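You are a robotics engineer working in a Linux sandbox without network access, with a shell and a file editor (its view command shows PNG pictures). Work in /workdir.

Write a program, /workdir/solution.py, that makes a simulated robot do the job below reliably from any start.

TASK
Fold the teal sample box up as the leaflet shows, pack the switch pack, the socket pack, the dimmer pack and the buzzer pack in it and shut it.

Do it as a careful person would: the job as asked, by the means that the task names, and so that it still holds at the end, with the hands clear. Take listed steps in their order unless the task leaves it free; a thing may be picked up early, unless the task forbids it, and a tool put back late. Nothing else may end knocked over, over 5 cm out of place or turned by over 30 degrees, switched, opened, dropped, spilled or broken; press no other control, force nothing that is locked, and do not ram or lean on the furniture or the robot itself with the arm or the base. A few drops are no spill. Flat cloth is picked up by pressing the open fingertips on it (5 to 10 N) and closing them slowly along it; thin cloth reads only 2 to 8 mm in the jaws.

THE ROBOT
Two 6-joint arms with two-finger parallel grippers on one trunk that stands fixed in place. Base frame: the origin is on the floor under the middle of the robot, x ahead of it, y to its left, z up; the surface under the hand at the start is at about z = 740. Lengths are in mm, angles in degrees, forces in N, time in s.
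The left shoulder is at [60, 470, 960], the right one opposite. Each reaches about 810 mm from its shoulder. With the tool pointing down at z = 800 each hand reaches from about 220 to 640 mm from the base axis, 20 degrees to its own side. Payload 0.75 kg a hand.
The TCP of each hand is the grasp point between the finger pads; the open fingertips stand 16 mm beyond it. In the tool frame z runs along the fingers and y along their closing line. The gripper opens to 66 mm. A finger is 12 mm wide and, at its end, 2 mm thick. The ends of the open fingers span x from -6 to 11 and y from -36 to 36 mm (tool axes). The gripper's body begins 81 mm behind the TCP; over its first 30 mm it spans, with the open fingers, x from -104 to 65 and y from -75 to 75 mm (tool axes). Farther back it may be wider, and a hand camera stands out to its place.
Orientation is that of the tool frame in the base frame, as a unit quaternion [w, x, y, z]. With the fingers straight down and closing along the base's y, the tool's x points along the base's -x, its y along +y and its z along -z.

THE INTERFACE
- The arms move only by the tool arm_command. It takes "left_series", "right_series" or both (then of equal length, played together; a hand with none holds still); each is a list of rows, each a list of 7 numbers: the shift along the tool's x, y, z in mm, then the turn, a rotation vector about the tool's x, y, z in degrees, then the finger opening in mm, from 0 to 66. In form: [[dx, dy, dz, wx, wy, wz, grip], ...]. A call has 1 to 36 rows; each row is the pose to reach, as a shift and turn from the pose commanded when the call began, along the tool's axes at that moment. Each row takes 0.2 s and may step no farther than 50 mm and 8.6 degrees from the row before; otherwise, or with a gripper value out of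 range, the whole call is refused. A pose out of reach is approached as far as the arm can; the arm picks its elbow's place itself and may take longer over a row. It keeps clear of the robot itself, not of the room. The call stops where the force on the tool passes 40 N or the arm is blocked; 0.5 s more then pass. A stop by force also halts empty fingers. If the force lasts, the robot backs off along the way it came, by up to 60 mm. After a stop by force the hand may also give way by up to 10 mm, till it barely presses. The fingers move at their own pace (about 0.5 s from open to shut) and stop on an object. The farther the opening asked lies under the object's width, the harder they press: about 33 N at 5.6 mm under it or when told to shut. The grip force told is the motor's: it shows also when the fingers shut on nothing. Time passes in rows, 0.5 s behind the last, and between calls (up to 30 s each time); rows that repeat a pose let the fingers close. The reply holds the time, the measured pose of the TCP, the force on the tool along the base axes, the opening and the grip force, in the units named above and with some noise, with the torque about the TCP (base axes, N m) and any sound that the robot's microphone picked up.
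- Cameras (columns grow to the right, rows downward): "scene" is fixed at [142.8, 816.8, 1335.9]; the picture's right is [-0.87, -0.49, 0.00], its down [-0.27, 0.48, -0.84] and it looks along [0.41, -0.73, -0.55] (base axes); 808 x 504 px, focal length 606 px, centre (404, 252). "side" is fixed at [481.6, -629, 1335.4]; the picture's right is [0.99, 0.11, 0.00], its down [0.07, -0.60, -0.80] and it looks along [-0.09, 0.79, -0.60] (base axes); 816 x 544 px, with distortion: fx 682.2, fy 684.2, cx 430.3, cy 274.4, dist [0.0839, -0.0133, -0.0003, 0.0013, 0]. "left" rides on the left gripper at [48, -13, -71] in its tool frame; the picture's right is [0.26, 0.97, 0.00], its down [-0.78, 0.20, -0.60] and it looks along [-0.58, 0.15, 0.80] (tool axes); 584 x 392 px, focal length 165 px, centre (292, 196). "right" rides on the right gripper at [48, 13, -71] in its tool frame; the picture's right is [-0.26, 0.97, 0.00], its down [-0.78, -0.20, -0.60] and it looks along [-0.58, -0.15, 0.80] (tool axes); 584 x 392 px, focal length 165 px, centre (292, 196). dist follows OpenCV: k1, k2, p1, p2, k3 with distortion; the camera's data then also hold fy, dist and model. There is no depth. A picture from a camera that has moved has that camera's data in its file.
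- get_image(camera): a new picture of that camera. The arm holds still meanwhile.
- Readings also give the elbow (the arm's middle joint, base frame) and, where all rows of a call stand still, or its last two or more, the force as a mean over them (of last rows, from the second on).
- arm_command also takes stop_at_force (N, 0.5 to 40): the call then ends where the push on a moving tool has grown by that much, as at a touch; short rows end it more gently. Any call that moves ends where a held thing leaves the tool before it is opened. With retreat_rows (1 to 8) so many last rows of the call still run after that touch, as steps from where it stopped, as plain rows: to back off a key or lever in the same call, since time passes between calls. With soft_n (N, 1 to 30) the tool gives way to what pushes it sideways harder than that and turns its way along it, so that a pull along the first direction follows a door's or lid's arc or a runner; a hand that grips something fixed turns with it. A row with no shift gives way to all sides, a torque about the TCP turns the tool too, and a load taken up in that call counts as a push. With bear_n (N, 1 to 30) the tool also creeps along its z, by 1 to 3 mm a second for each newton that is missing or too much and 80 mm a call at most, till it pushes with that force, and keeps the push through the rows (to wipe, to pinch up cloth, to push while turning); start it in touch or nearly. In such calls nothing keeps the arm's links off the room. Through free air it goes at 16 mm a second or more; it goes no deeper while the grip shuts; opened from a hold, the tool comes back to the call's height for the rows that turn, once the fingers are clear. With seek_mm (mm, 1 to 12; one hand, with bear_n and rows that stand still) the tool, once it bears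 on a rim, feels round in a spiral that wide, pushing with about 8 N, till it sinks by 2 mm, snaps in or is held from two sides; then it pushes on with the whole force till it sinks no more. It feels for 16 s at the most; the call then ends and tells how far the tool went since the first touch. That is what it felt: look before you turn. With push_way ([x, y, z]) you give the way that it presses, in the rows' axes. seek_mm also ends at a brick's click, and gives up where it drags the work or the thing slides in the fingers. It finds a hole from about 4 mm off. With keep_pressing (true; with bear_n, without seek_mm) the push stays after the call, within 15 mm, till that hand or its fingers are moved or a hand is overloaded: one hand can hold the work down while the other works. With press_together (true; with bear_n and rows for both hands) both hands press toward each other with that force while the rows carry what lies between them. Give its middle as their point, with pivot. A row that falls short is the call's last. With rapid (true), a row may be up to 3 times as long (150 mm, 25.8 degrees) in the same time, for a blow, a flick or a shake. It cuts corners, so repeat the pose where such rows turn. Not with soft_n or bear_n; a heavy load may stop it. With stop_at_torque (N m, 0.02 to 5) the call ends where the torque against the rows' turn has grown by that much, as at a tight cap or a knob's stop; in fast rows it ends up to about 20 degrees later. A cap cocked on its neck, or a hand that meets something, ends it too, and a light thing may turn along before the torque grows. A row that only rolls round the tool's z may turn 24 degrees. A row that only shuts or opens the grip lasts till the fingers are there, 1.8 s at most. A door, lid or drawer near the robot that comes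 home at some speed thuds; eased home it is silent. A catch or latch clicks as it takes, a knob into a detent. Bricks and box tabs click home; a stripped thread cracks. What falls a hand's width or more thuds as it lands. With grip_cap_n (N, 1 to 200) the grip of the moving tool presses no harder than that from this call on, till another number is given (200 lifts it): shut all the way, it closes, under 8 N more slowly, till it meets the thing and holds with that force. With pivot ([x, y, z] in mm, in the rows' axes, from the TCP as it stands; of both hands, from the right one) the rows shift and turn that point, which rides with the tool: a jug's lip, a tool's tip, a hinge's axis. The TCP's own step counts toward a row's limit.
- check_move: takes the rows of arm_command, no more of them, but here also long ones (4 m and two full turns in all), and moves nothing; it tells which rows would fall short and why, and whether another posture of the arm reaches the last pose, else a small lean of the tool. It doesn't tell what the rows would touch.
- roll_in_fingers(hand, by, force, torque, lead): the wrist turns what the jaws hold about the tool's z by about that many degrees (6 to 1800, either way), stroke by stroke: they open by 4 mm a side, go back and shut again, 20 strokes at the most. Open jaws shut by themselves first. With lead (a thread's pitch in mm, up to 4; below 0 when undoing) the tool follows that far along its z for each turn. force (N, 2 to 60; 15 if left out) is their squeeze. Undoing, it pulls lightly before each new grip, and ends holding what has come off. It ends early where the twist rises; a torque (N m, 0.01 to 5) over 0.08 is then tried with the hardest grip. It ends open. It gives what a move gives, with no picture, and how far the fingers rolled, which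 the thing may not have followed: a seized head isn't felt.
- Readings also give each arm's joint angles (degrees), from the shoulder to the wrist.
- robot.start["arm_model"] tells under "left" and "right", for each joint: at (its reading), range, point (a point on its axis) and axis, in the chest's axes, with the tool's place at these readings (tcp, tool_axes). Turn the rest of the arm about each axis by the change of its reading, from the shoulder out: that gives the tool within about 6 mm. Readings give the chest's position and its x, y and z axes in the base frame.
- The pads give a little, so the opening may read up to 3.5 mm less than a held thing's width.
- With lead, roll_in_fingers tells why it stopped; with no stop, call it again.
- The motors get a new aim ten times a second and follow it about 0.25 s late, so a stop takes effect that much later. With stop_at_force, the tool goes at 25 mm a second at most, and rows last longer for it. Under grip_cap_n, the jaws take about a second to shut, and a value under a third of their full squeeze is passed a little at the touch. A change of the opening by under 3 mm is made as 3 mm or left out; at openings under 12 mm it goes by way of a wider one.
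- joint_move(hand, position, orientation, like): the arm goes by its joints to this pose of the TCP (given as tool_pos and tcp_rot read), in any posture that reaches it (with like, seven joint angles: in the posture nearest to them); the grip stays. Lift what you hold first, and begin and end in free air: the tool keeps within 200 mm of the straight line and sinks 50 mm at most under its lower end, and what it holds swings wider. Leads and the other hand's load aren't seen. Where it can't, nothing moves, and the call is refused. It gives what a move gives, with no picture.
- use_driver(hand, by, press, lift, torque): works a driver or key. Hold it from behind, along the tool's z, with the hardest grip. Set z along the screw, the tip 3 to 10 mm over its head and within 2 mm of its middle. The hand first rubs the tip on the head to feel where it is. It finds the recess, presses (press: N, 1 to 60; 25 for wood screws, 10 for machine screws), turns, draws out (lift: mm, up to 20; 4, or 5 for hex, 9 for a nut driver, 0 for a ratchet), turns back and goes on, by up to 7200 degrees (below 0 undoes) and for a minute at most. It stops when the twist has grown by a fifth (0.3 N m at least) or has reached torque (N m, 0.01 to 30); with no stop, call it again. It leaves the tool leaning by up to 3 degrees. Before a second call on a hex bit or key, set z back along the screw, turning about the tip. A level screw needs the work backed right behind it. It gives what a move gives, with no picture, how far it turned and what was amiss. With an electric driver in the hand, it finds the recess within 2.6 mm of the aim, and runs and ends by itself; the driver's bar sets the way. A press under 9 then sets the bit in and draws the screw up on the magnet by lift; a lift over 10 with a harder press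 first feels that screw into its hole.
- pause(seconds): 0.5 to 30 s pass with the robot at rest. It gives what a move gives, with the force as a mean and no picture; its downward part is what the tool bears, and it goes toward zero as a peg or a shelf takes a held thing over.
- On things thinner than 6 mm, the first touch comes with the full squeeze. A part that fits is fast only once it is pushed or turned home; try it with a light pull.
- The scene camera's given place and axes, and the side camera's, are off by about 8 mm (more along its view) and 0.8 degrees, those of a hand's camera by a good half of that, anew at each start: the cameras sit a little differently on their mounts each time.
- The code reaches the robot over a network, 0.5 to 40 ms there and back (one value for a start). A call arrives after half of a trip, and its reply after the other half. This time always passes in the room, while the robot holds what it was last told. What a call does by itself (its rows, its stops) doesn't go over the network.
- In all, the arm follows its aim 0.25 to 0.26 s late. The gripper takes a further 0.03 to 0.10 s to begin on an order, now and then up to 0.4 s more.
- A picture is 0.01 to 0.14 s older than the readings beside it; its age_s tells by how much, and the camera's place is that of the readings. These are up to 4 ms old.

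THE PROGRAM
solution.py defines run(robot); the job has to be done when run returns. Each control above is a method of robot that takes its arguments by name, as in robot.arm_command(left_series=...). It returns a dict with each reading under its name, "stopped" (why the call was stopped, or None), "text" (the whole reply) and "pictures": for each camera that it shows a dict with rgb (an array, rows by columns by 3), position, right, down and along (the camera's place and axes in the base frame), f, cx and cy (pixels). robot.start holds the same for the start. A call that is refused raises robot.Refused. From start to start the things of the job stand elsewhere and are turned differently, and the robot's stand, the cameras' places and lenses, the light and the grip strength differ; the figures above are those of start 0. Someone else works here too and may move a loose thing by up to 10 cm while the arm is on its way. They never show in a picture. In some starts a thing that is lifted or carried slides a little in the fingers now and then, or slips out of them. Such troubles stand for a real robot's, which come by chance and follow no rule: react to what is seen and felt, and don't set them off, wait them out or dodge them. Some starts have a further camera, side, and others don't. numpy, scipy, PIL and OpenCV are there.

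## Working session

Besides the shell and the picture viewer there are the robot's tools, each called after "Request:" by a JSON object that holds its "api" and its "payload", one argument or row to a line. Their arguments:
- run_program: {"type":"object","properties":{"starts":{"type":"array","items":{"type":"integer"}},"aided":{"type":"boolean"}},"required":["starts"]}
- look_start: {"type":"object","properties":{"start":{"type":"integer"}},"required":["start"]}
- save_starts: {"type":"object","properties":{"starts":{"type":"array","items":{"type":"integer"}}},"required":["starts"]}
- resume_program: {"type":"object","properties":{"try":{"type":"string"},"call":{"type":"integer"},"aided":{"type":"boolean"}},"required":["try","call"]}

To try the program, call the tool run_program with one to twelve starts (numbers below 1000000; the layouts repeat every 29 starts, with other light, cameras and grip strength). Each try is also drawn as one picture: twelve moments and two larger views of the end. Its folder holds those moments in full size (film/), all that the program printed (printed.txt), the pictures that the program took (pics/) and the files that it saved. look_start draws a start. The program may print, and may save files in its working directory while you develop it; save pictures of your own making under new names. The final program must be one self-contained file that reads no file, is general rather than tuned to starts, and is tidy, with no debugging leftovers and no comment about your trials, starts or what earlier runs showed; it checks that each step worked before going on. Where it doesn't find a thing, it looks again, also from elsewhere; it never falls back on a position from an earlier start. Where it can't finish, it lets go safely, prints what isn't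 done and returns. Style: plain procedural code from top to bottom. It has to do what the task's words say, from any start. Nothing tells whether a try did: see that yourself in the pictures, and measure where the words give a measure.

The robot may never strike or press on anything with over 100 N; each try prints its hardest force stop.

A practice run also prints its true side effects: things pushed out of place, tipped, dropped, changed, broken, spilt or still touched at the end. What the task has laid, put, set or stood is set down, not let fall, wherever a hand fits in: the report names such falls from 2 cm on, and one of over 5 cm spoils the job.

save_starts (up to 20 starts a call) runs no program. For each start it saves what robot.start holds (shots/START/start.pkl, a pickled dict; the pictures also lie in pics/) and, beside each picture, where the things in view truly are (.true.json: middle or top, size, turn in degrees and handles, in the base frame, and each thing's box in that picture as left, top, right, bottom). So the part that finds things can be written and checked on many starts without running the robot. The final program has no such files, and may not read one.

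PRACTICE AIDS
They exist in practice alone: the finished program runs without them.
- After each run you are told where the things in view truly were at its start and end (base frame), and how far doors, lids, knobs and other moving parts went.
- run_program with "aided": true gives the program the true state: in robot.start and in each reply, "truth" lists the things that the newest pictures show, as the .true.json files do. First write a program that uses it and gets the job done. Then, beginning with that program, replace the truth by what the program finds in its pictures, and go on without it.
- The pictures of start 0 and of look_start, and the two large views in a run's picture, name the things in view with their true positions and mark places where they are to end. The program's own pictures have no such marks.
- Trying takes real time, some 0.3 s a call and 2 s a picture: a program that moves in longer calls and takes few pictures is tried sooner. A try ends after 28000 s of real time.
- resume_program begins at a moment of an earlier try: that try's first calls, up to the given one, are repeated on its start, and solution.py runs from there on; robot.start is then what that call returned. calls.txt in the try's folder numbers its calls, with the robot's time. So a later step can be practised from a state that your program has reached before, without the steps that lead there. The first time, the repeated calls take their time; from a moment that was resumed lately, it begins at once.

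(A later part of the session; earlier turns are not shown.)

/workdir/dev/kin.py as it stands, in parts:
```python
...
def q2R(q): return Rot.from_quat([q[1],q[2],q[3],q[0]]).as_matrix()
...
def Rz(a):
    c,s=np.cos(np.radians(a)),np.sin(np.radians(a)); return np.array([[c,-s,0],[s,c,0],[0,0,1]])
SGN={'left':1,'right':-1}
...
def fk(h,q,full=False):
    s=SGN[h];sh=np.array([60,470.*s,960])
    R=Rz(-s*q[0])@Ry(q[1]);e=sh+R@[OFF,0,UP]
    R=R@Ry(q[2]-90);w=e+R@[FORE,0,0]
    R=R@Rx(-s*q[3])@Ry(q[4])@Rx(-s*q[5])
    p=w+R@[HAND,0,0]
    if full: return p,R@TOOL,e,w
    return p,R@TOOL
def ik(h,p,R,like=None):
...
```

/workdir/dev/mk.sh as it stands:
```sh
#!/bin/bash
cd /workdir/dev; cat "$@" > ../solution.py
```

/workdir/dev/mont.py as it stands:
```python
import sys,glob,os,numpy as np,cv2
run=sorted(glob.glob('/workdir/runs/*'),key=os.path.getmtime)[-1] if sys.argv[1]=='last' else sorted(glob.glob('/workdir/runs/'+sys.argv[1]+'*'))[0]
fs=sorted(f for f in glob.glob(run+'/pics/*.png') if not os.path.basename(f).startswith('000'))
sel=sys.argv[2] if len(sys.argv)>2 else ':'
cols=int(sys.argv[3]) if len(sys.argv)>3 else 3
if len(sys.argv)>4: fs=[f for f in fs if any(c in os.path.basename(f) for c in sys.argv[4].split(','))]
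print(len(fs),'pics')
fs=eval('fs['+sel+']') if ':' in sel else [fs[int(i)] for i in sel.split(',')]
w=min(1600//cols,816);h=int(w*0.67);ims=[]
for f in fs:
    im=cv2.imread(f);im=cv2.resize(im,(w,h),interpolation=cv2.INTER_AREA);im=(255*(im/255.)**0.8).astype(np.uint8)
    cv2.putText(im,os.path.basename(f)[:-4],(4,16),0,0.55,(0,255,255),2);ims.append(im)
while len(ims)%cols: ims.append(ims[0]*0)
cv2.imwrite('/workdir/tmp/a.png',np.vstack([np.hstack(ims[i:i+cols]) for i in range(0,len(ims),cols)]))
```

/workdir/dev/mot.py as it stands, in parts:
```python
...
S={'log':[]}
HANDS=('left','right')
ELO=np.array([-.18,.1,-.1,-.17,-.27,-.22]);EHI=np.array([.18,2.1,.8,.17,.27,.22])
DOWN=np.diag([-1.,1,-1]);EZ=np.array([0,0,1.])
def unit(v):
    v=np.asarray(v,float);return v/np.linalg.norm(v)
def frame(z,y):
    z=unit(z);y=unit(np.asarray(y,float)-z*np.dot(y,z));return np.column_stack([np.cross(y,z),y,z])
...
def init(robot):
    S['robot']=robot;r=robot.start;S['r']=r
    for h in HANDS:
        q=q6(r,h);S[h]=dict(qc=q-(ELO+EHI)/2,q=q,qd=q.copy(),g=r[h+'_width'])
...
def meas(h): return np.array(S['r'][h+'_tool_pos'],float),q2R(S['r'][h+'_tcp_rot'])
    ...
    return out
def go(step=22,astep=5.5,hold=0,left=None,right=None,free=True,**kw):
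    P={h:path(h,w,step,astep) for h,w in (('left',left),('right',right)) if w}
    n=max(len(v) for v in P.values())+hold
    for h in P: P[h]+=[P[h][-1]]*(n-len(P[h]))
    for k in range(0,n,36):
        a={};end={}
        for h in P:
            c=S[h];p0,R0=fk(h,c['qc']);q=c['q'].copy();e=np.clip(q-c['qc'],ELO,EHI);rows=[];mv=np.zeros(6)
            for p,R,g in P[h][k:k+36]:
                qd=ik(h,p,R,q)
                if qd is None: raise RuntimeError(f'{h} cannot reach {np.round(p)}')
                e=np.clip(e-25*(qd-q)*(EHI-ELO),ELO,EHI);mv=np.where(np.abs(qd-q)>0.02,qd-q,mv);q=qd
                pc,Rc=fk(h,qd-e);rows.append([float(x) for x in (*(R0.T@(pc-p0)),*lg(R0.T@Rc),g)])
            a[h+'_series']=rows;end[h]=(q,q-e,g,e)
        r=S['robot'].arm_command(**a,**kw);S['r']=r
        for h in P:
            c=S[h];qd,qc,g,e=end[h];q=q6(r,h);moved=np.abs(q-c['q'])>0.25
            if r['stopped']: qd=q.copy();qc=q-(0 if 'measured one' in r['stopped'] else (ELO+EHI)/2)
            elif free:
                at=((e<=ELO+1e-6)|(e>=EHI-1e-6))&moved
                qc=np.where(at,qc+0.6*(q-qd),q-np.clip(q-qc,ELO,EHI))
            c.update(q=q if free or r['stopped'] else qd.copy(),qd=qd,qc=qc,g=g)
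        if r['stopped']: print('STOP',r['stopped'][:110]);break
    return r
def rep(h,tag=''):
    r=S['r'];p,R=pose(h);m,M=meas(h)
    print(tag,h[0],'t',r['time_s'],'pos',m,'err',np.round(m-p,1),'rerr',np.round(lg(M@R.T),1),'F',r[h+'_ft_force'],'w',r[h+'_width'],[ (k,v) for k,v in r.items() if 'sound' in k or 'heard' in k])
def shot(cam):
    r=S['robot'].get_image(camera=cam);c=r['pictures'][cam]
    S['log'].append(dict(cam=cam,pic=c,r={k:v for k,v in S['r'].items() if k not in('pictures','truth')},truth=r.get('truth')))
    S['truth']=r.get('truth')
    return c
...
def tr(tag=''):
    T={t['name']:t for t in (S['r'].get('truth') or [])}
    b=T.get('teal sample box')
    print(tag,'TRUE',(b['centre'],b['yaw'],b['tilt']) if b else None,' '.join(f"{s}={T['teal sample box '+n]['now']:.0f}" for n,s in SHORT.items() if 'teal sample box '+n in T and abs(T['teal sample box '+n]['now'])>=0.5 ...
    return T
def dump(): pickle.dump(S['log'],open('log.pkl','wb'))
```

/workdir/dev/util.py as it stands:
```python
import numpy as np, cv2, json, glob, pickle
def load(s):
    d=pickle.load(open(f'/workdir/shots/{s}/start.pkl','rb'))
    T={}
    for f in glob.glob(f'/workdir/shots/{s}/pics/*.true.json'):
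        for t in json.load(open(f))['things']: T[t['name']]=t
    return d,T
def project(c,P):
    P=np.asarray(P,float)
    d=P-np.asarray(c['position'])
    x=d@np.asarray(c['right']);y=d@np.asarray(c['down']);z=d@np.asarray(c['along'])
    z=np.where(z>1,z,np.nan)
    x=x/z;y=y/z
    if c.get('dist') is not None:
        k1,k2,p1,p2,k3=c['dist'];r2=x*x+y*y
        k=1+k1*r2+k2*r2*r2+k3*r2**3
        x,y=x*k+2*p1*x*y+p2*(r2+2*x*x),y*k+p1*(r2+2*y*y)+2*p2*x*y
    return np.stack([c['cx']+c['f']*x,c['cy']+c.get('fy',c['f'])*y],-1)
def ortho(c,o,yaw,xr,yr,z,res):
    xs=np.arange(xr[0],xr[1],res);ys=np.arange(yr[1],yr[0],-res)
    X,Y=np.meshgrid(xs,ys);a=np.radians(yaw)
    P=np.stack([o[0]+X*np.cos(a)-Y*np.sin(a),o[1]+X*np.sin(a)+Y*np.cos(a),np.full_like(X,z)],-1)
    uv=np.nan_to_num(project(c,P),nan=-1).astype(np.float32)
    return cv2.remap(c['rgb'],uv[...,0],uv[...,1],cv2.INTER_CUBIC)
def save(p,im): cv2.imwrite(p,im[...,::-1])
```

View /workdir/tmp/a.png

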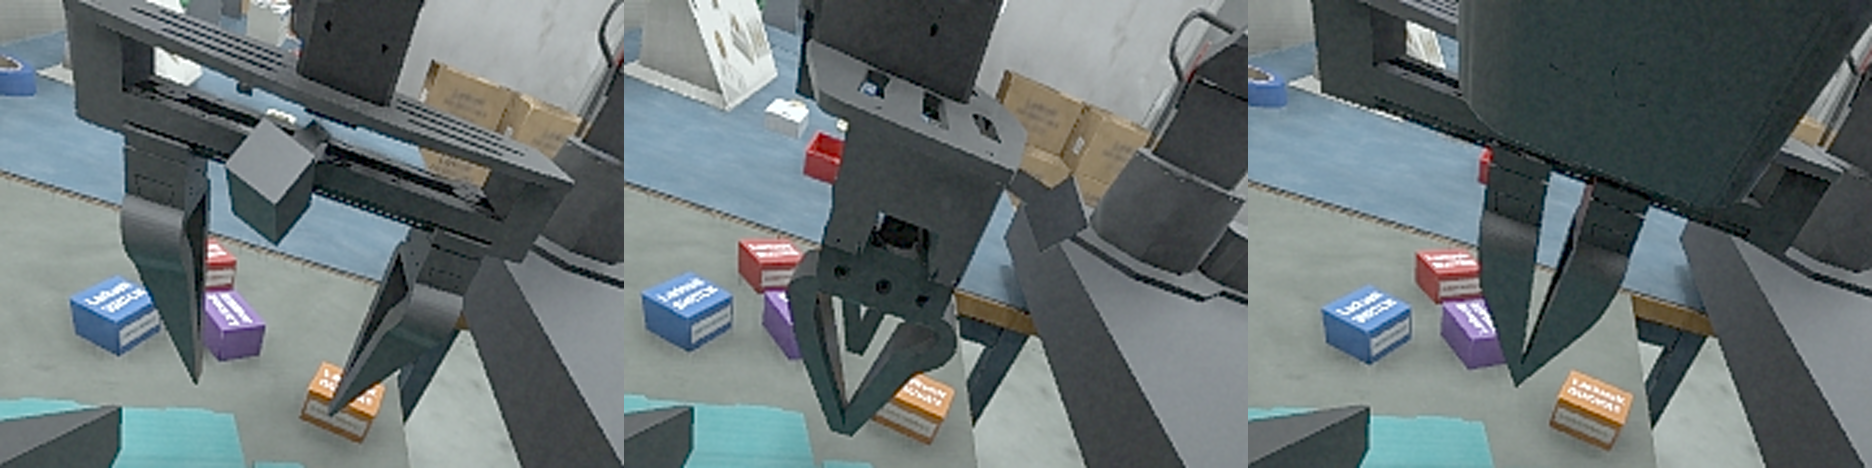

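Request:
{"api": "run_program", "payload": {
  "starts": [22],
  "aided": true
}}

```text
start 22: the program ran to its end; ended at 17 s after 27 calls; force stops 3, the hardest at 54 N; side effects: none; picture: runs/006_start22/film.png
truly, at the start (base frame, mm): teal sample box middle [428.0, 41.0, 741.0], turned 14.0 degrees; switch pack middle [501.0, -218.0, 755.0], turned -112.0 degrees; teal sample box inside top [428.0, 43.0, 743.0], turned 14.0 degrees; socket pack middle [313.0, -176.0, 755.0], turned 165.0 degrees; dimmer pack middle [417.0, -245.0, 755.0], turned -53.0 degrees; buzzer pack middle [458.0, -336.0, 755.0], turned -139.0 degrees; teal sample box left side middle [322.0, 14.0, 741.0], turned to -0.0 degrees (shut 90.0, open 0.0); teal sample box left back ear middle [299.0, 105.0, 741.0], turned to 0.0 degrees (shut 90.0, open 0.0); teal sample box left front ear middle [346.0, -78.0, 741.0], turned to -0.0 degrees (shut 90.0, open 0.0); teal sample box back wall middle [405.0, 133.0, 741.0], turned to -0.0 degrees (shut 90.0, open 0.0); teal sample box front wall middle [452.0, -50.0, 741.0], turned to -0.0 degrees (shut 90.0, open 0.0); teal sample box left lid wing middle [287.0, 197.0, 741.0], turned to 0.0 degrees (shut 90.0, open 0.0); teal sample box wall top middle [459.0, -78.0, 741.0], turned to -0.0 degrees (shut 90.0, open 0.0); teal sample box inner wall middle [466.0, -105.0, 741.0], turned to -0.0 degrees (shut 90.0, open 0.0); teal sample box lid middle [383.0, 219.0, 741.0], turned to -0.0 degrees (shut 90.0, open 0.0); teal sample box right side middle [534.0, 68.0, 741.0], turned to -0.0 degrees (shut 90.0, open 0.0)
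truly, at the end (base frame, mm): teal sample box middle [433.0, 36.0, 742.0], turned 15.0 degrees; switch pack middle [501.0, -218.0, 755.0], turned -112.0 degrees; teal sample box inside top [433.0, 38.0, 743.0], turned 15.0 degrees; socket pack middle [313.0, -176.0, 755.0], turned 165.0 degrees; dimmer pack middle [417.0, -245.0, 755.0], turned -53.0 degrees; buzzer pack middle [458.0, -336.0, 755.0], turned -139.0 degrees; teal sample box lid flap middle [366.0, 295.0, 741.0], turned to 0.0 degrees (shut 90.0, open 0.0); teal sample box back wall middle [410.0, 127.0, 742.0], turned to -0.0 degrees (shut 90.0, open 0.0); teal sample box lid middle [387.0, 213.0, 742.0], turned to 0.0 degrees (shut 90.0, open 0.0); teal sample box left side middle [328.0, 9.0, 742.0], turned to 0.0 degrees (shut 90.0, open 0.0); teal sample box right side middle [539.0, 64.0, 742.0], turned to 0.0 degrees (shut 90.0, open 0.0); teal sample box left back ear middle [304.0, 99.0, 742.0], turned to 0.0 degrees (shut 90.0, open 0.0); teal sample box right back ear middle [515.0, 154.0, 742.0], turned to 0.0 degrees (shut 90.0, open 0.0); teal sample box front wall middle [457.0, -55.0, 742.0], turned to 0.0 degrees (shut 90.0, open 0.0); teal sample box right lid wing middle [482.0, 241.0, 742.0], turned to 0.0 degrees (shut 90.0, open 0.0); teal sample box left lid wing middle [291.0, 192.0, 742.0], turned to 0.0 degrees (shut 90.0, open 0.0)
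truly, parts that move: teal sample box left side turns from 90 (shut) to 0 (open) degrees: -0 at the start, -0 to -0 on the way, 0 at the end; teal sample box left back ear turns from 90 (shut) to 0 (open) degrees: 0 at the start, 0 to 0 on the way, 0 at the end; teal sample box left front ear turns from 90 (shut) to 0 (open) degrees: -0 at the start, -0 to -0 on the way, -0 at the end; teal sample box back wall turns from 90 (shut) to 0 (open) degrees: -0 at the start, -0 to -0 on the way, -0 at the end; teal sample box front wall turns from 90 (shut) to 0 (open) degrees: -0 at the start, -0 to -0 on the way, 0 at the end; teal sample box left lid wing turns from 90 (shut) to 0 (open) degrees: 0 at the start, 0 to 0 on the way, 0 at the end; teal sample box wall top turns from 90 (shut) to 0 (open) degrees: -0 at the start, -0 to -0 on the way, 0 at the end; teal sample box inner wall turns from 90 (shut) to 0 (open) degrees: -0 at the start, -0 to -0 on the way, -0 at the end
 TRUE ([428.0, 41.0, 741.0], 14.0, 0) 
10 r t 6.1 pos [420.9  60.6 759.9] err [ 0.8 -1.  -3.6] rerr [-0.4  0.5 -0.1] F [-13.5, -15.3, 5.2] w 0.0 []
-8 r t 6.8 pos [424.4  65.  758.3] err [ 4.3  3.4 12.8] rerr [ 0.8 -0.2 -0.2] F [-17.1, -21.8, 20.9] w 0.0 []
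10 l t 7.7 pos [359.5 320.4 782.9] err [ 1.3 -0.6  0.1] rerr [ 0.1 -0.4 -0. ] F [-8.9, 1.2, 5.2] w 66.1 []
5 l t 8.4 pos [359.4 320.2 778.7] err [ 1.2 -0.8  0.9] rerr [ 0.2 -0.2 -0.1] F [-8.1, 2.0, 7.3] w 66.1 []
0 l t 9.1 pos [359.7 320.3 775.1] err [ 1.5 -0.7  2.3] rerr [ 0.2 -0.3 -0. ] F [-12.6, 5.4, 17.3] w 65.8 []
-3 l t 9.8 pos [360.1 320.6 774.9] err [ 1.9 -0.4  5.1] rerr [ 0.1 -0.2  0.3] F [-17.5, 8.4, 29.6] w 65.2 []
STOP stopped in row 1 (left hand): the force on the tool passed its limit at 48 N (the readings are from after the 
-6 l t 10.7 pos [360.1 320.8 775.1] err [-0.2 -0.1 -0.3] rerr [-0.   0.   0.1] F [-4.3, 3.2, 6.9] w 65.2 []
STOP stopped in row 1 (left hand): the force on the tool passed its limit at 54 N (the readings are from after the 
295 l t 11.7 pos [360.5 320.2 775.2] err [ 0.  -0.  -0.2] rerr [0.1 0.  0. ] F [-4.4, 1.1, 5.7] w 66.1 []
 TRUE ([431.0, 45.0, 741.0], 14.0, 0) 
290 l t 12.5 pos [366.4 307.6 775.9] err [4.6 1.1 5.1] rerr [ 0.  -1.4 -0. ] F [-13.1, 6.8, 11.4] w 66.1 []
 TRUE ([431.0, 45.0, 741.0], 14.0, 0) 
285 l t 13.2 pos [367.1 307.4 775.6] err [4.1 5.8 4.8] rerr [ 0.1 -1.1  0.6] F [-17.6, 16.6, 18.9] w 66.1 []
 TRUE ([431.0, 45.0, 741.0], 14.0, 0) 
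STOP stopped in row 1 (left hand): the force on the tool passed its limit at 44 N (the readings are from after the 
280 l t 14.1 pos [367.4 307.5 775.4] err [ 0.   0.1 -0.4] rerr [-0.   0.1  0.1] F [-2.2, 0.3, 2.4] w 65.8 []
 TRUE ([431.0, 45.0, 741.0], 14.0, 0) 
280 l t 14.8 pos [367.1 300.1 776.3] err [2.9 3.3 0.5] rerr [ 0.5 -0.5  0.3] F [-7.9, 2.4, 1.9] w 66.1 []
 TRUE ([433.0, 39.0, 742.0], 15.0, 0) 
278 l t 15.6 pos [370.6 295.3 786.6] err [5.9 0.5 5.8] rerr [ 0.2 -1.3  0. ] F [-2.5, 1.8, -7.5] w 66.1 []
 TRUE ([433.0, 36.0, 742.0], 15.0, 0) 
275 l t 16.3 pos [371.2 291.3 794.3] err [ 5.8 -0.6  6.5] rerr [ 0.3 -1.5 -0.3] F [-2.0, 1.0, -9.5] w 66.1 []
 TRUE ([433.0, 36.0, 742.0], 15.0, 0) 
265 l t 17.0 pos [372.1 281.3 799.6] err [ 4.2 -0.9  6.8] rerr [-0.1 -1.4 -0.3] F [-2.7, 2.2, -8.8] w 66.1 []
 TRUE ([433.0, 36.0, 742.0], 15.0, 0)
```

```bash
cd /workdir; ls runs dev; python3 dev/mont.py 006 0,1,3,5,7,9 3
```

```text
dev:
e1.py
fit1.py
fit2.py
kin.py
lib0.py
maps.py
mk.sh
mont.py
mot.py
plot.py
util.py

runs:
003_start22
004_start22
004_start6
005_start22
006_start22
11 pics
```

View /workdir/tmp/a.png

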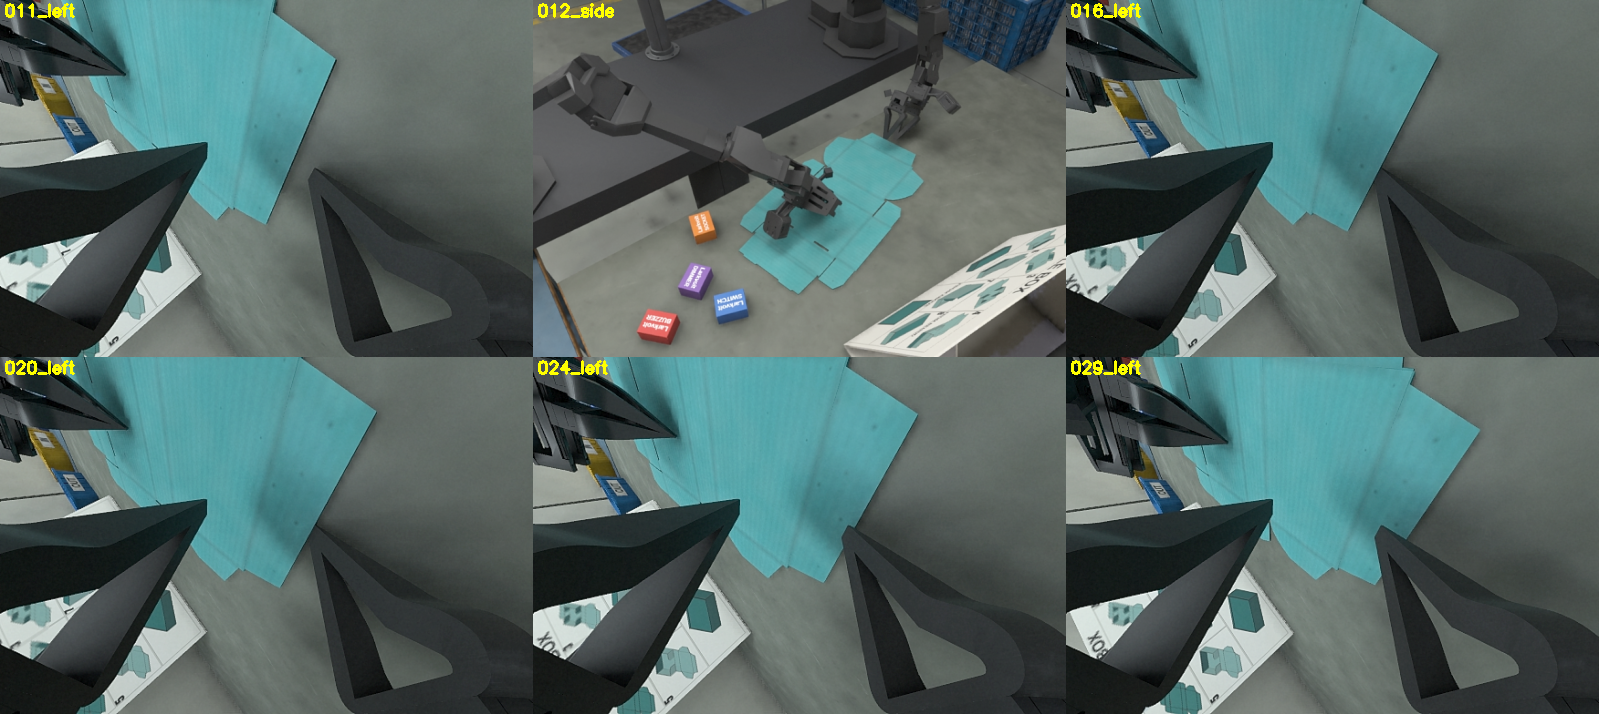

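```bash
cd /workdir
python3 - <<'EOF'
s=open('/workdir/dev/mot.py').read()
s=s.replace("def go(step=22,astep=5.5,hold=0,left=None,right=None,free=True,**kw):","""KQ=np.radians([200,220,220,60,100,20])
def jac(h,q,at):
    p,R=fk(h,q);J=np.zeros((3,6));t=p+R@at
    for j in range(6):
        d=q.copy();d[j]+=0.01;p1,R1=fk(h,d);J[:,j]=(p1+R1@at-t)/np.radians(0.01)/1000
    return J
def go(step=22,astep=5.5,hold=0,left=None,right=None,free=True,push={},**kw):""")
s=s.replace("                pc,Rc=fk(h,qd-e);","""                f=np.zeros(6)
                if h in push:
                    f=jac(h,q,np.array([0,0,16.])).T@np.array(push[h],float)/KQ
                    e=np.clip(e-8*f*(EHI-ELO),ELO,EHI)
                pc,Rc=fk(h,qd-e+f);""")
s=s.replace("end[h]=(q,q-e,g,e)","end[h]=(q,q-e+f,g,e)")
s+='''
def touch(h,p,R,g,d=-EZ,step=1.5,n=14):
    """steps along d till the reading stops following; returns the measured pose at the touch"""
    p=np.array(p,float);go(**{h:[(p,R,g)]});go(**{h:[(p+d*2,R,g)]});p=p+d*2
    last=meas(h)[0];lag=0
    for i in range(n):
        p=p+d*step;go(**{h:[(p,R,g)]},free=False);m=meas(h)[0]
        lag=max(0,lag+step*0.75-(m-last)@d);last=m
        if lag>1.6: break
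    print('touch',h,i,m,'err',np.round(m-p,1),S['r'][h+'_ft_force'])
    return m-p
'''
open('/workdir/dev/mot.py','w').write(s)
EOF
cat > dev/e1.py <<'EOF'
def run(robot):
    init(robot);T=tr()
    b=T['teal sample box'];B=Rz(b['yaw']);o=np.array([*b['centre'][:2],740.])
    W=lambda x,y,z:o+B@[x,y,z]
    try:
        RR=B@frame([0.2,0.6,-1],[1,0,0])
        RL=B@frame([0,-1,-1.3],[0,1,0])
        tip=lambda x,y,z,R=RL,g=66:(W(x,y,z)-R@[0,g/2,16],R,g)
        go(left=[tip(0,305,120),tip(0,305,25)],right=[(W(0,30,100)-RR[:,2]*16,RR,0),(W(0,30,30)-RR[:,2]*16,RR,0)])
        touch('right',W(0,30,12)-RR[:,2]*16,RR,0)
        go(right=[(meas('right')[0],RR,0)],push={'right':[0,0,-12]},free=False);rep('right')
        touch('left',*tip(0,305,12))
        z0=meas('left')[0][2]-tip(0,305,0)[0][2];print('z0',z0)
        shot('left');shot('side')
        for y in (295,290,287,284):
            go(left=[tip(0,y,z0)],free=False);rep('left',y);shot('left');tr()
        for y,z in ((283,2),(282,4),(280,7),(276,12),(265,20)):
            go(left=[tip(0,y,z+z0)],free=False);rep('left',y);shot('left');tr()
        shot('side')
    finally: dump()
EOF
dev/mk.sh kin.py mot.py e1.py
```

```text
(no output)
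```

Request:
{"api": "run_program", "payload": {
  "starts": [22],
  "aided": true
}}

```text
start 22: the program ran to its end; ended at 25 s after 40 calls; force stops 0; side effects: kit is still touched; picture: runs/007_start22/film.png
truly, at the start (base frame, mm): teal sample box middle [428.0, 41.0, 741.0], turned 14.0 degrees; switch pack middle [501.0, -218.0, 755.0], turned -112.0 degrees; teal sample box inside top [428.0, 43.0, 743.0], turned 14.0 degrees; socket pack middle [313.0, -176.0, 755.0], turned 165.0 degrees; dimmer pack middle [417.0, -245.0, 755.0], turned -53.0 degrees; buzzer pack middle [458.0, -336.0, 755.0], turned -139.0 degrees; teal sample box left side middle [322.0, 14.0, 741.0], turned to -0.0 degrees (shut 90.0, open 0.0); teal sample box left back ear middle [299.0, 105.0, 741.0], turned to 0.0 degrees (shut 90.0, open 0.0); teal sample box left front ear middle [346.0, -78.0, 741.0], turned to -0.0 degrees (shut 90.0, open 0.0); teal sample box back wall middle [405.0, 133.0, 741.0], turned to -0.0 degrees (shut 90.0, open 0.0); teal sample box front wall middle [452.0, -50.0, 741.0], turned to -0.0 degrees (shut 90.0, open 0.0); teal sample box left lid wing middle [287.0, 197.0, 741.0], turned to 0.0 degrees (shut 90.0, open 0.0); teal sample box wall top middle [459.0, -78.0, 741.0], turned to -0.0 degrees (shut 90.0, open 0.0); teal sample box inner wall middle [466.0, -105.0, 741.0], turned to -0.0 degrees (shut 90.0, open 0.0); teal sample box lid middle [383.0, 219.0, 741.0], turned to -0.0 degrees (shut 90.0, open 0.0); teal sample box right side middle [534.0, 68.0, 741.0], turned to -0.0 degrees (shut 90.0, open 0.0)
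truly, at the end (base frame, mm): teal sample box middle [426.0, 38.0, 741.0], turned 14.0 degrees; switch pack middle [501.0, -218.0, 755.0], turned -112.0 degrees; teal sample box inside top [426.0, 40.0, 743.0], turned 14.0 degrees; socket pack middle [313.0, -176.0, 755.0], turned 165.0 degrees; dimmer pack middle [417.0, -245.0, 755.0], turned -53.0 degrees; buzzer pack middle [458.0, -336.0, 755.0], turned -139.0 degrees; teal sample box lid flap middle [360.0, 297.0, 741.0], turned to 0.0 degrees (shut 90.0, open 0.0); teal sample box back wall middle [403.0, 130.0, 742.0], turned to 0.0 degrees (shut 90.0, open 0.0); teal sample box lid middle [381.0, 216.0, 742.0], turned to -0.0 degrees (shut 90.0, open 0.0); teal sample box left side middle [321.0, 11.0, 742.0], turned to 0.0 degrees (shut 90.0, open 0.0); teal sample box right side middle [532.0, 65.0, 742.0], turned to 0.0 degrees (shut 90.0, open 0.0); teal sample box front wall middle [450.0, -53.0, 742.0], turned to -0.0 degrees (shut 90.0, open 0.0); teal sample box right lid wing middle [475.0, 243.0, 742.0], turned to 0.0 degrees (shut 90.0, open 0.0); teal sample box left back ear middle [298.0, 102.0, 742.0], turned to 0.1 degrees (shut 90.0, open 0.0); teal sample box left lid wing middle [285.0, 194.0, 742.0], turned to 0.0 degrees (shut 90.0, open 0.0); teal sample box right back ear middle [509.0, 156.0, 742.0], turned to 0.0 degrees (shut 90.0, open 0.0)
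truly, parts that move: teal sample box left side turns from 90 (shut) to 0 (open) degrees: -0 at the start, -0 to -0 on the way, 0 at the end; teal sample box left back ear turns from 90 (shut) to 0 (open) degrees: 0 at the start, 0 to 0.1 on the way, 0.1 at the end; teal sample box left front ear turns from 90 (shut) to 0 (open) degrees: -0 at the start, -0 to -0 on the way, -0 at the end; teal sample box back wall turns from 90 (shut) to 0 (open) degrees: -0 at the start, -0 to -0 on the way, 0 at the end; teal sample box front wall turns from 90 (shut) to 0 (open) degrees: -0 at the start, -0 to -0 on the way, -0 at the end; teal sample box left lid wing turns from 90 (shut) to 0 (open) degrees: 0 at the start, 0 to 0 on the way, 0 at the end; teal sample box wall top turns from 90 (shut) to 0 (open) degrees: -0 at the start, -0 to -0 on the way, 0 at the end; teal sample box inner wall turns from 90 (shut) to 0 (open) degrees: -0 at the start, -0 to -0 on the way, -0 at the end
 TRUE ([428.0, 41.0, 741.0], 14.0, 0) 
touch right 4 [421.9  61.7 758.7] err [1.8 0.1 2.7] [-5.6, -5.7, 5.7]
 r t 11.1 pos [420.6  60.  758.3] err [-1.3 -1.7 -0.4] rerr [ 0.2 -0.1 -0.1] F [16.1, 22.1, 13.4] w 0.0 []
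touch left 7 [359.5 320.4 775. ] err [ 1.3 -0.6  4.2] [-17.1, 11.2, 31.6]
z0 2.1975610662865392
295 l t 19.1 pos [362.4 310.4 777.5] err [ 1.8 -0.9  2.5] rerr [-0.2 -0.5 -0.1] F [-3.5, 1.7, -5.4] w 66.1 []
 TRUE ([427.0, 38.0, 741.0], 14.0, 0) 
290 l t 19.8 pos [362.7 306.4 775.7] err [ 0.9 -0.1  0.7] rerr [-0.2 -0.   0.3] F [-7.8, 2.4, 6.9] w 66.1 []
 TRUE ([427.0, 38.0, 741.0], 14.0, 0) 
287 l t 20.6 pos [362.9 306.3 775.5] err [0.4 2.7 0.5] rerr [-0.2  0.1  0.5] F [-13.2, 10.1, 14.8] w 65.8 []
 TRUE ([426.0, 38.0, 741.0], 14.0, 0) 
284 l t 21.3 pos [363.3 306.  775.3] err [0.  5.4 0.3] rerr [-0.1  0.6  1.2] F [-16.9, 15.9, 18.8] w 66.1 []
 TRUE ([426.0, 38.0, 741.0], 14.0, 0) 
283 l t 22.1 pos [364.6 300.2 777.2] err [1.1 0.5 0.2] rerr [ 0.2 -0.2  0.3] F [-4.5, 2.3, -8.1] w 66.1 []
 TRUE ([426.0, 38.0, 741.0], 14.0, 0) 
282 l t 22.8 pos [365.7 299.8 779.1] err [2.  1.1 0.1] rerr [ 0.1 -0.4 -0. ] F [-1.5, 0.4, -10.3] w 66.1 []
 TRUE ([426.0, 38.0, 741.0], 14.0, 0) 
280 l t 23.6 pos [365.7 296.7 782.6] err [ 1.5 -0.1  0.6] rerr [-0.  -0.3  0.1] F [-0.4, 1.9, -8.9] w 66.1 []
 TRUE ([426.0, 38.0, 741.0], 14.0, 0) 
276 l t 24.3 pos [366.2 292.8 788.1] err [ 1.  -0.1  1.1] rerr [-0.2 -0.2  0. ] F [-1.9, 1.3, -9.7] w 66.1 []
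 TRUE ([426.0, 38.0, 741.0], 14.0, 0) 
265 l t 25.0 pos [368.  281.9 796. ] err [ 0.1 -0.3  1. ] rerr [-0.1 -0.4 -0. ] F [-2.5, 2.3, -8.6] w 66.1 []
 TRUE ([426.0, 38.0, 741.0], 14.0, 0)
```

```bash
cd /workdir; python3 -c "
import cv2,numpy as np,glob
o=[]
for f in sorted(glob.glob('runs/007_start22/pics/*left.png'))[1:9]:
    im=cv2.imread(f)[150:220,310:390];im=(255*(im/255.)**0.6).astype(np.uint8);im=cv2.resize(im,None,fx=5,fy=5,interpolation=cv2.INTER_CUBIC);cv2.putText(im,f[-12:-4],(4,16),0,0.55,(0,255,255),2);o.append(im)
cv2.imwrite('tmp/a.png',np.vstack([np.hstack(o[:4]),np.hstack(o[4:])]))"
```

```text
(no output)
```

View /workdir/tmp/a.png

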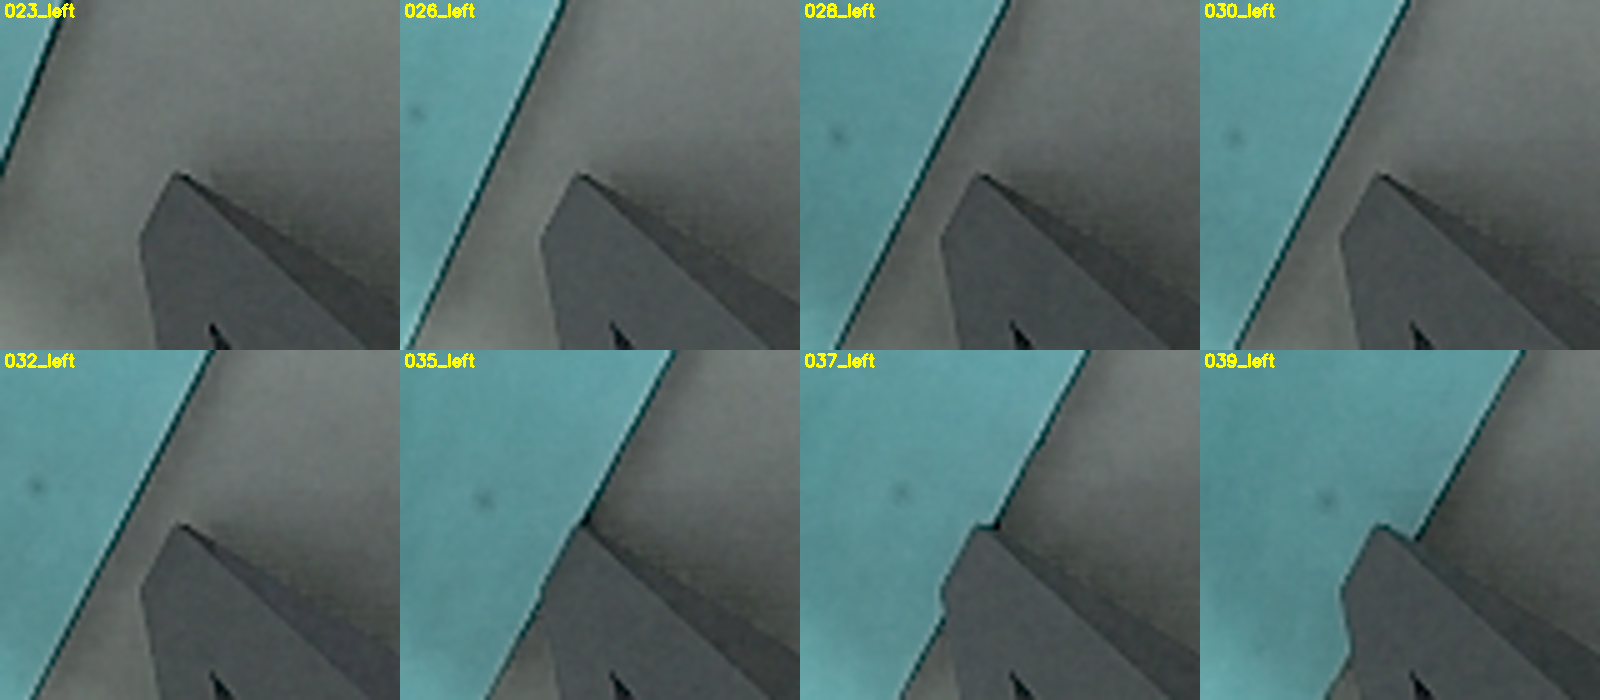

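```bash
cd /workdir/dev; python3 -c "
from util import *; from kin import *
o=[]
for h in ('left','right'):
    acc=np.zeros((392,584,3))
    for s in range(29):
        d,T=load(s);c=d['pictures'][h];im=c['rgb'];acc+=im/29
        if s<3:
            R=q2R(d[h+'_tcp_rot']);print(h,np.round(R.T@(c['position']-d[h+'_tool_pos']),1),np.round(R.T@c['right'],3),np.round(R.T@c['along'],3))
            t=project(c,[d[h+'_tool_pos']+R@[x,y,16] for y in (-33,33) for x in (-6,0,6)]);print(np.round(t).tolist())
    o.append(acc.astype(np.uint8))
rows=[]
for s in range(0,16):
    d,T=load(s);im=d['pictures']['left']['rgb'][130:215,190:390];im=(255*(im/255.)**0.6).astype(np.uint8);im=cv2.resize(im,None,fx=2,fy=2,interpolation=cv2.INTER_CUBIC)
    for x in range(0,400,100): cv2.line(im,(x,0),(x,170),(255,255,0),1)
    cv2.line(im,(0,60),(400,60),(255,255,0),1);rows.append(im)
save('../tmp/a.png',np.vstack([cv2.resize(np.hstack(o),(1600,537))]+[np.hstack(rows[i:i+4]) for i in range(0,16,4)]))
"
```

```text
left [ 48.  -12.4 -70.9] [ 0.255  0.967 -0.001] [-0.577  0.153  0.802]
[[235.0, 172.0], [236.0, 163.0], [236.0, 153.0], [338.0, 195.0], [342.0, 188.0], [346.0, 180.0]]
left [ 47.5 -12.8 -70.6] [0.256 0.967 0.   ] [-0.577  0.153  0.803]
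[[236.0, 172.0], [236.0, 163.0], [237.0, 153.0], [339.0, 195.0], [343.0, 188.0], [347.0, 180.0]]
left [ 47.3 -11.9 -69.5] [0.258 0.966 0.001] [-0.576  0.153  0.803]
[[234.0, 172.0], [234.0, 163.0], [235.0, 153.0], [338.0, 196.0], [342.0, 188.0], [346.0, 180.0]]
right [ 48.4  12.6 -70.6] [-0.255  0.967  0.   ] [-0.579 -0.153  0.801]
[[246.0, 195.0], [242.0, 188.0], [238.0, 180.0], [349.0, 173.0], [348.0, 164.0], [347.0, 154.0]]
right [ 47.9  12.6 -71. ] [-0.255  0.967 -0.   ] [-0.576 -0.152  0.803]
[[246.0, 195.0], [242.0, 188.0], [238.0, 180.0], [348.0, 172.0], [348.0, 163.0], [347.0, 154.0]]
right [ 48.2  13.1 -70.9] [-0.256  0.967  0.002] [-0.576 -0.154  0.803]
[[245.0, 195.0], [242.0, 188.0], [237.0, 180.0], [348.0, 173.0], [347.0, 164.0], [347.0, 154.0]]
```

View /workdir/tmp/a.png

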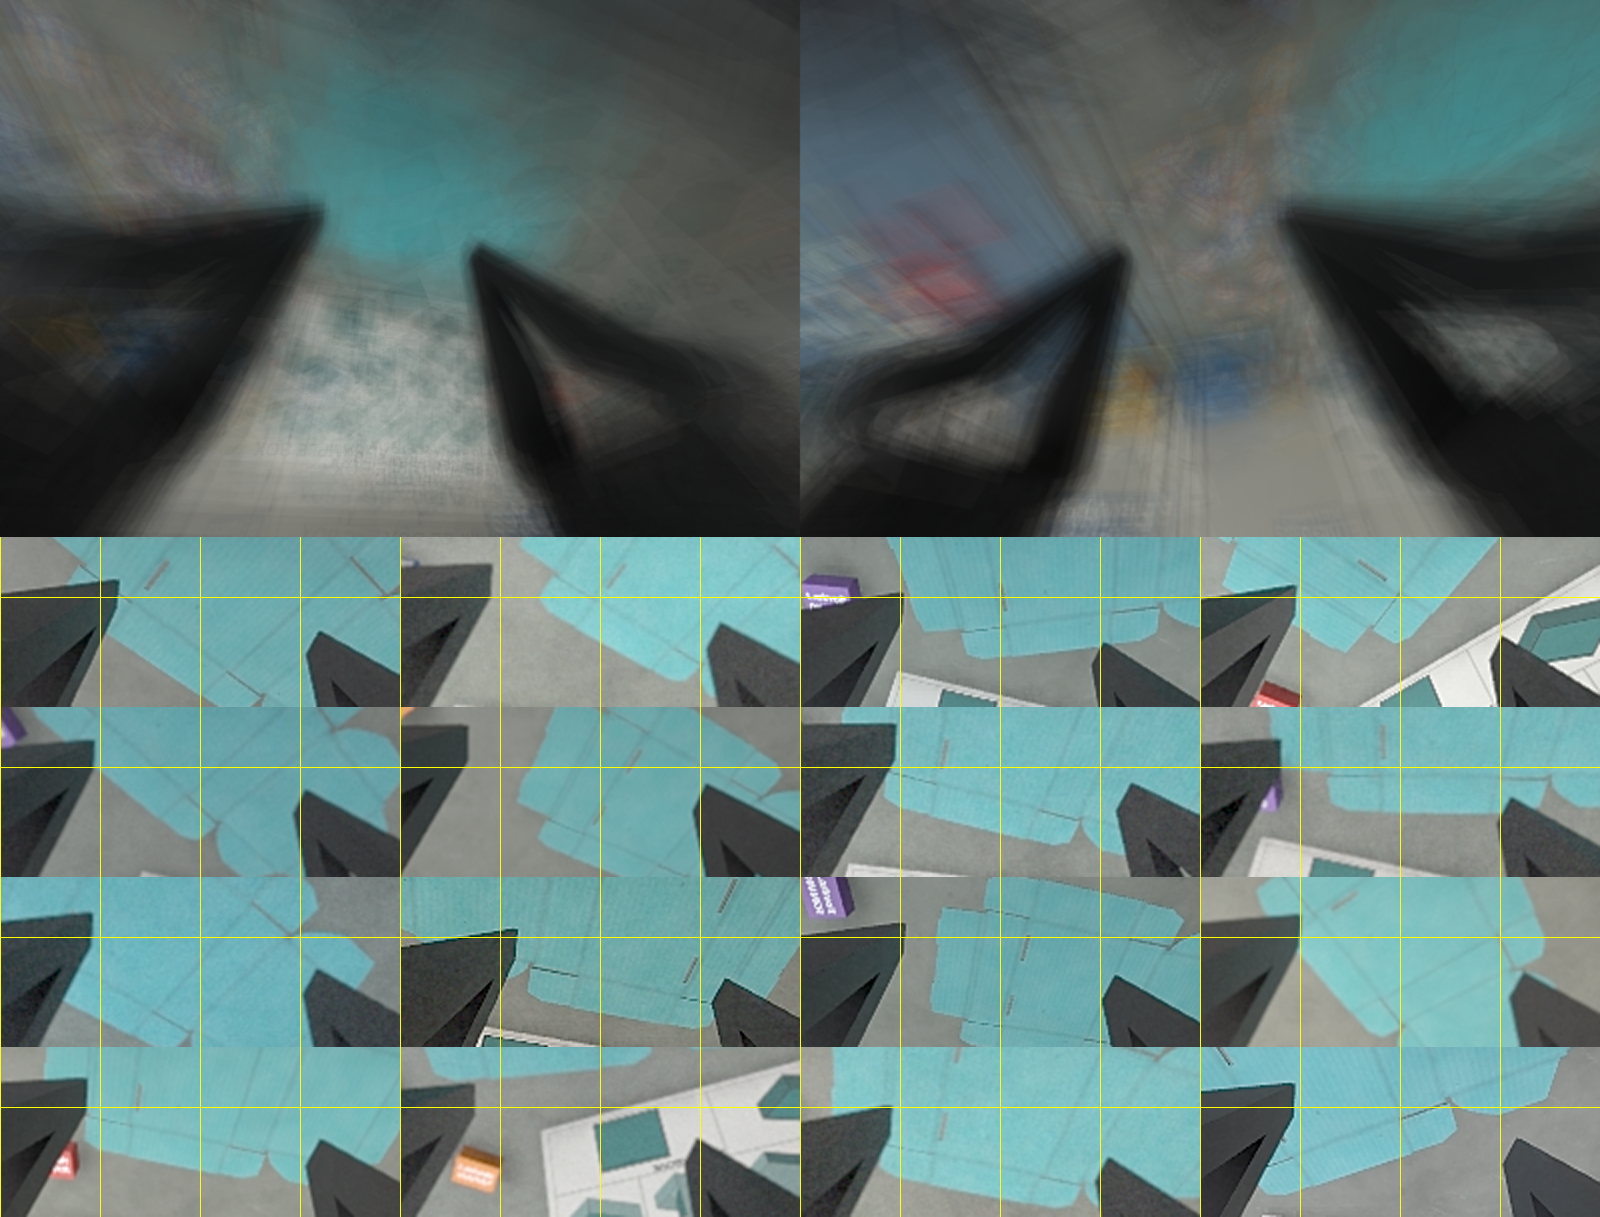

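```bash
cd /workdir; cat > dev/e1.py <<'EOF'
def run(robot):
    init(robot);T=tr()
    b=T['teal sample box'];B=Rz(b['yaw']);o=np.array([*b['centre'][:2],740.])
    W=lambda x,y,z:o+B@[x,y,z]
    rng=np.random.default_rng(1)
    try:
        for h in HANDS:
            s=SGN[h];oth=HANDS[s>0]
            go(**{oth:[([330,-s*330,950],DOWN,66)]})
            n=0
            while n<24:
                p=W(rng.uniform(-110,110),rng.uniform(-150,250 if s>0 else 60),rng.uniform(60,120))
                rad=unit([p[0]-60,p[1]-s*470,0]);tan=np.cross(EZ,rad)
                z=unit(-EZ+rad*rng.uniform(-0.5,1.1)+tan*rng.uniform(-0.7,0.7))
                R=frame(z,tan)@Rz(rng.uniform(-120,120));q=ik(h,p,R)
                if q is None or q[2]<35 or q[4]<20 or q[4]>115 or abs(q[5])>140 or (p-z*120)[0]<300 or (p-z*120)[0]>540: continue
                g=(66,66,40,10,0,66)[n%6];n+=1
                q0=S[h]['qd'];m=int(np.abs(q-q0).max()/10)+2
                go(**{h:[(fk(h,q0+(q-q0)*i/m)[0]+EZ*30*np.sin(np.pi*i/m)*0,fk(h,q0+(q-q0)*i/m)[1],g) for i in range(1,m+1)]},hold=1)
                shot(h)
    finally: dump()
EOF
dev/mk.sh kin.py mot.py e1.py
```

```text
(no output)
```

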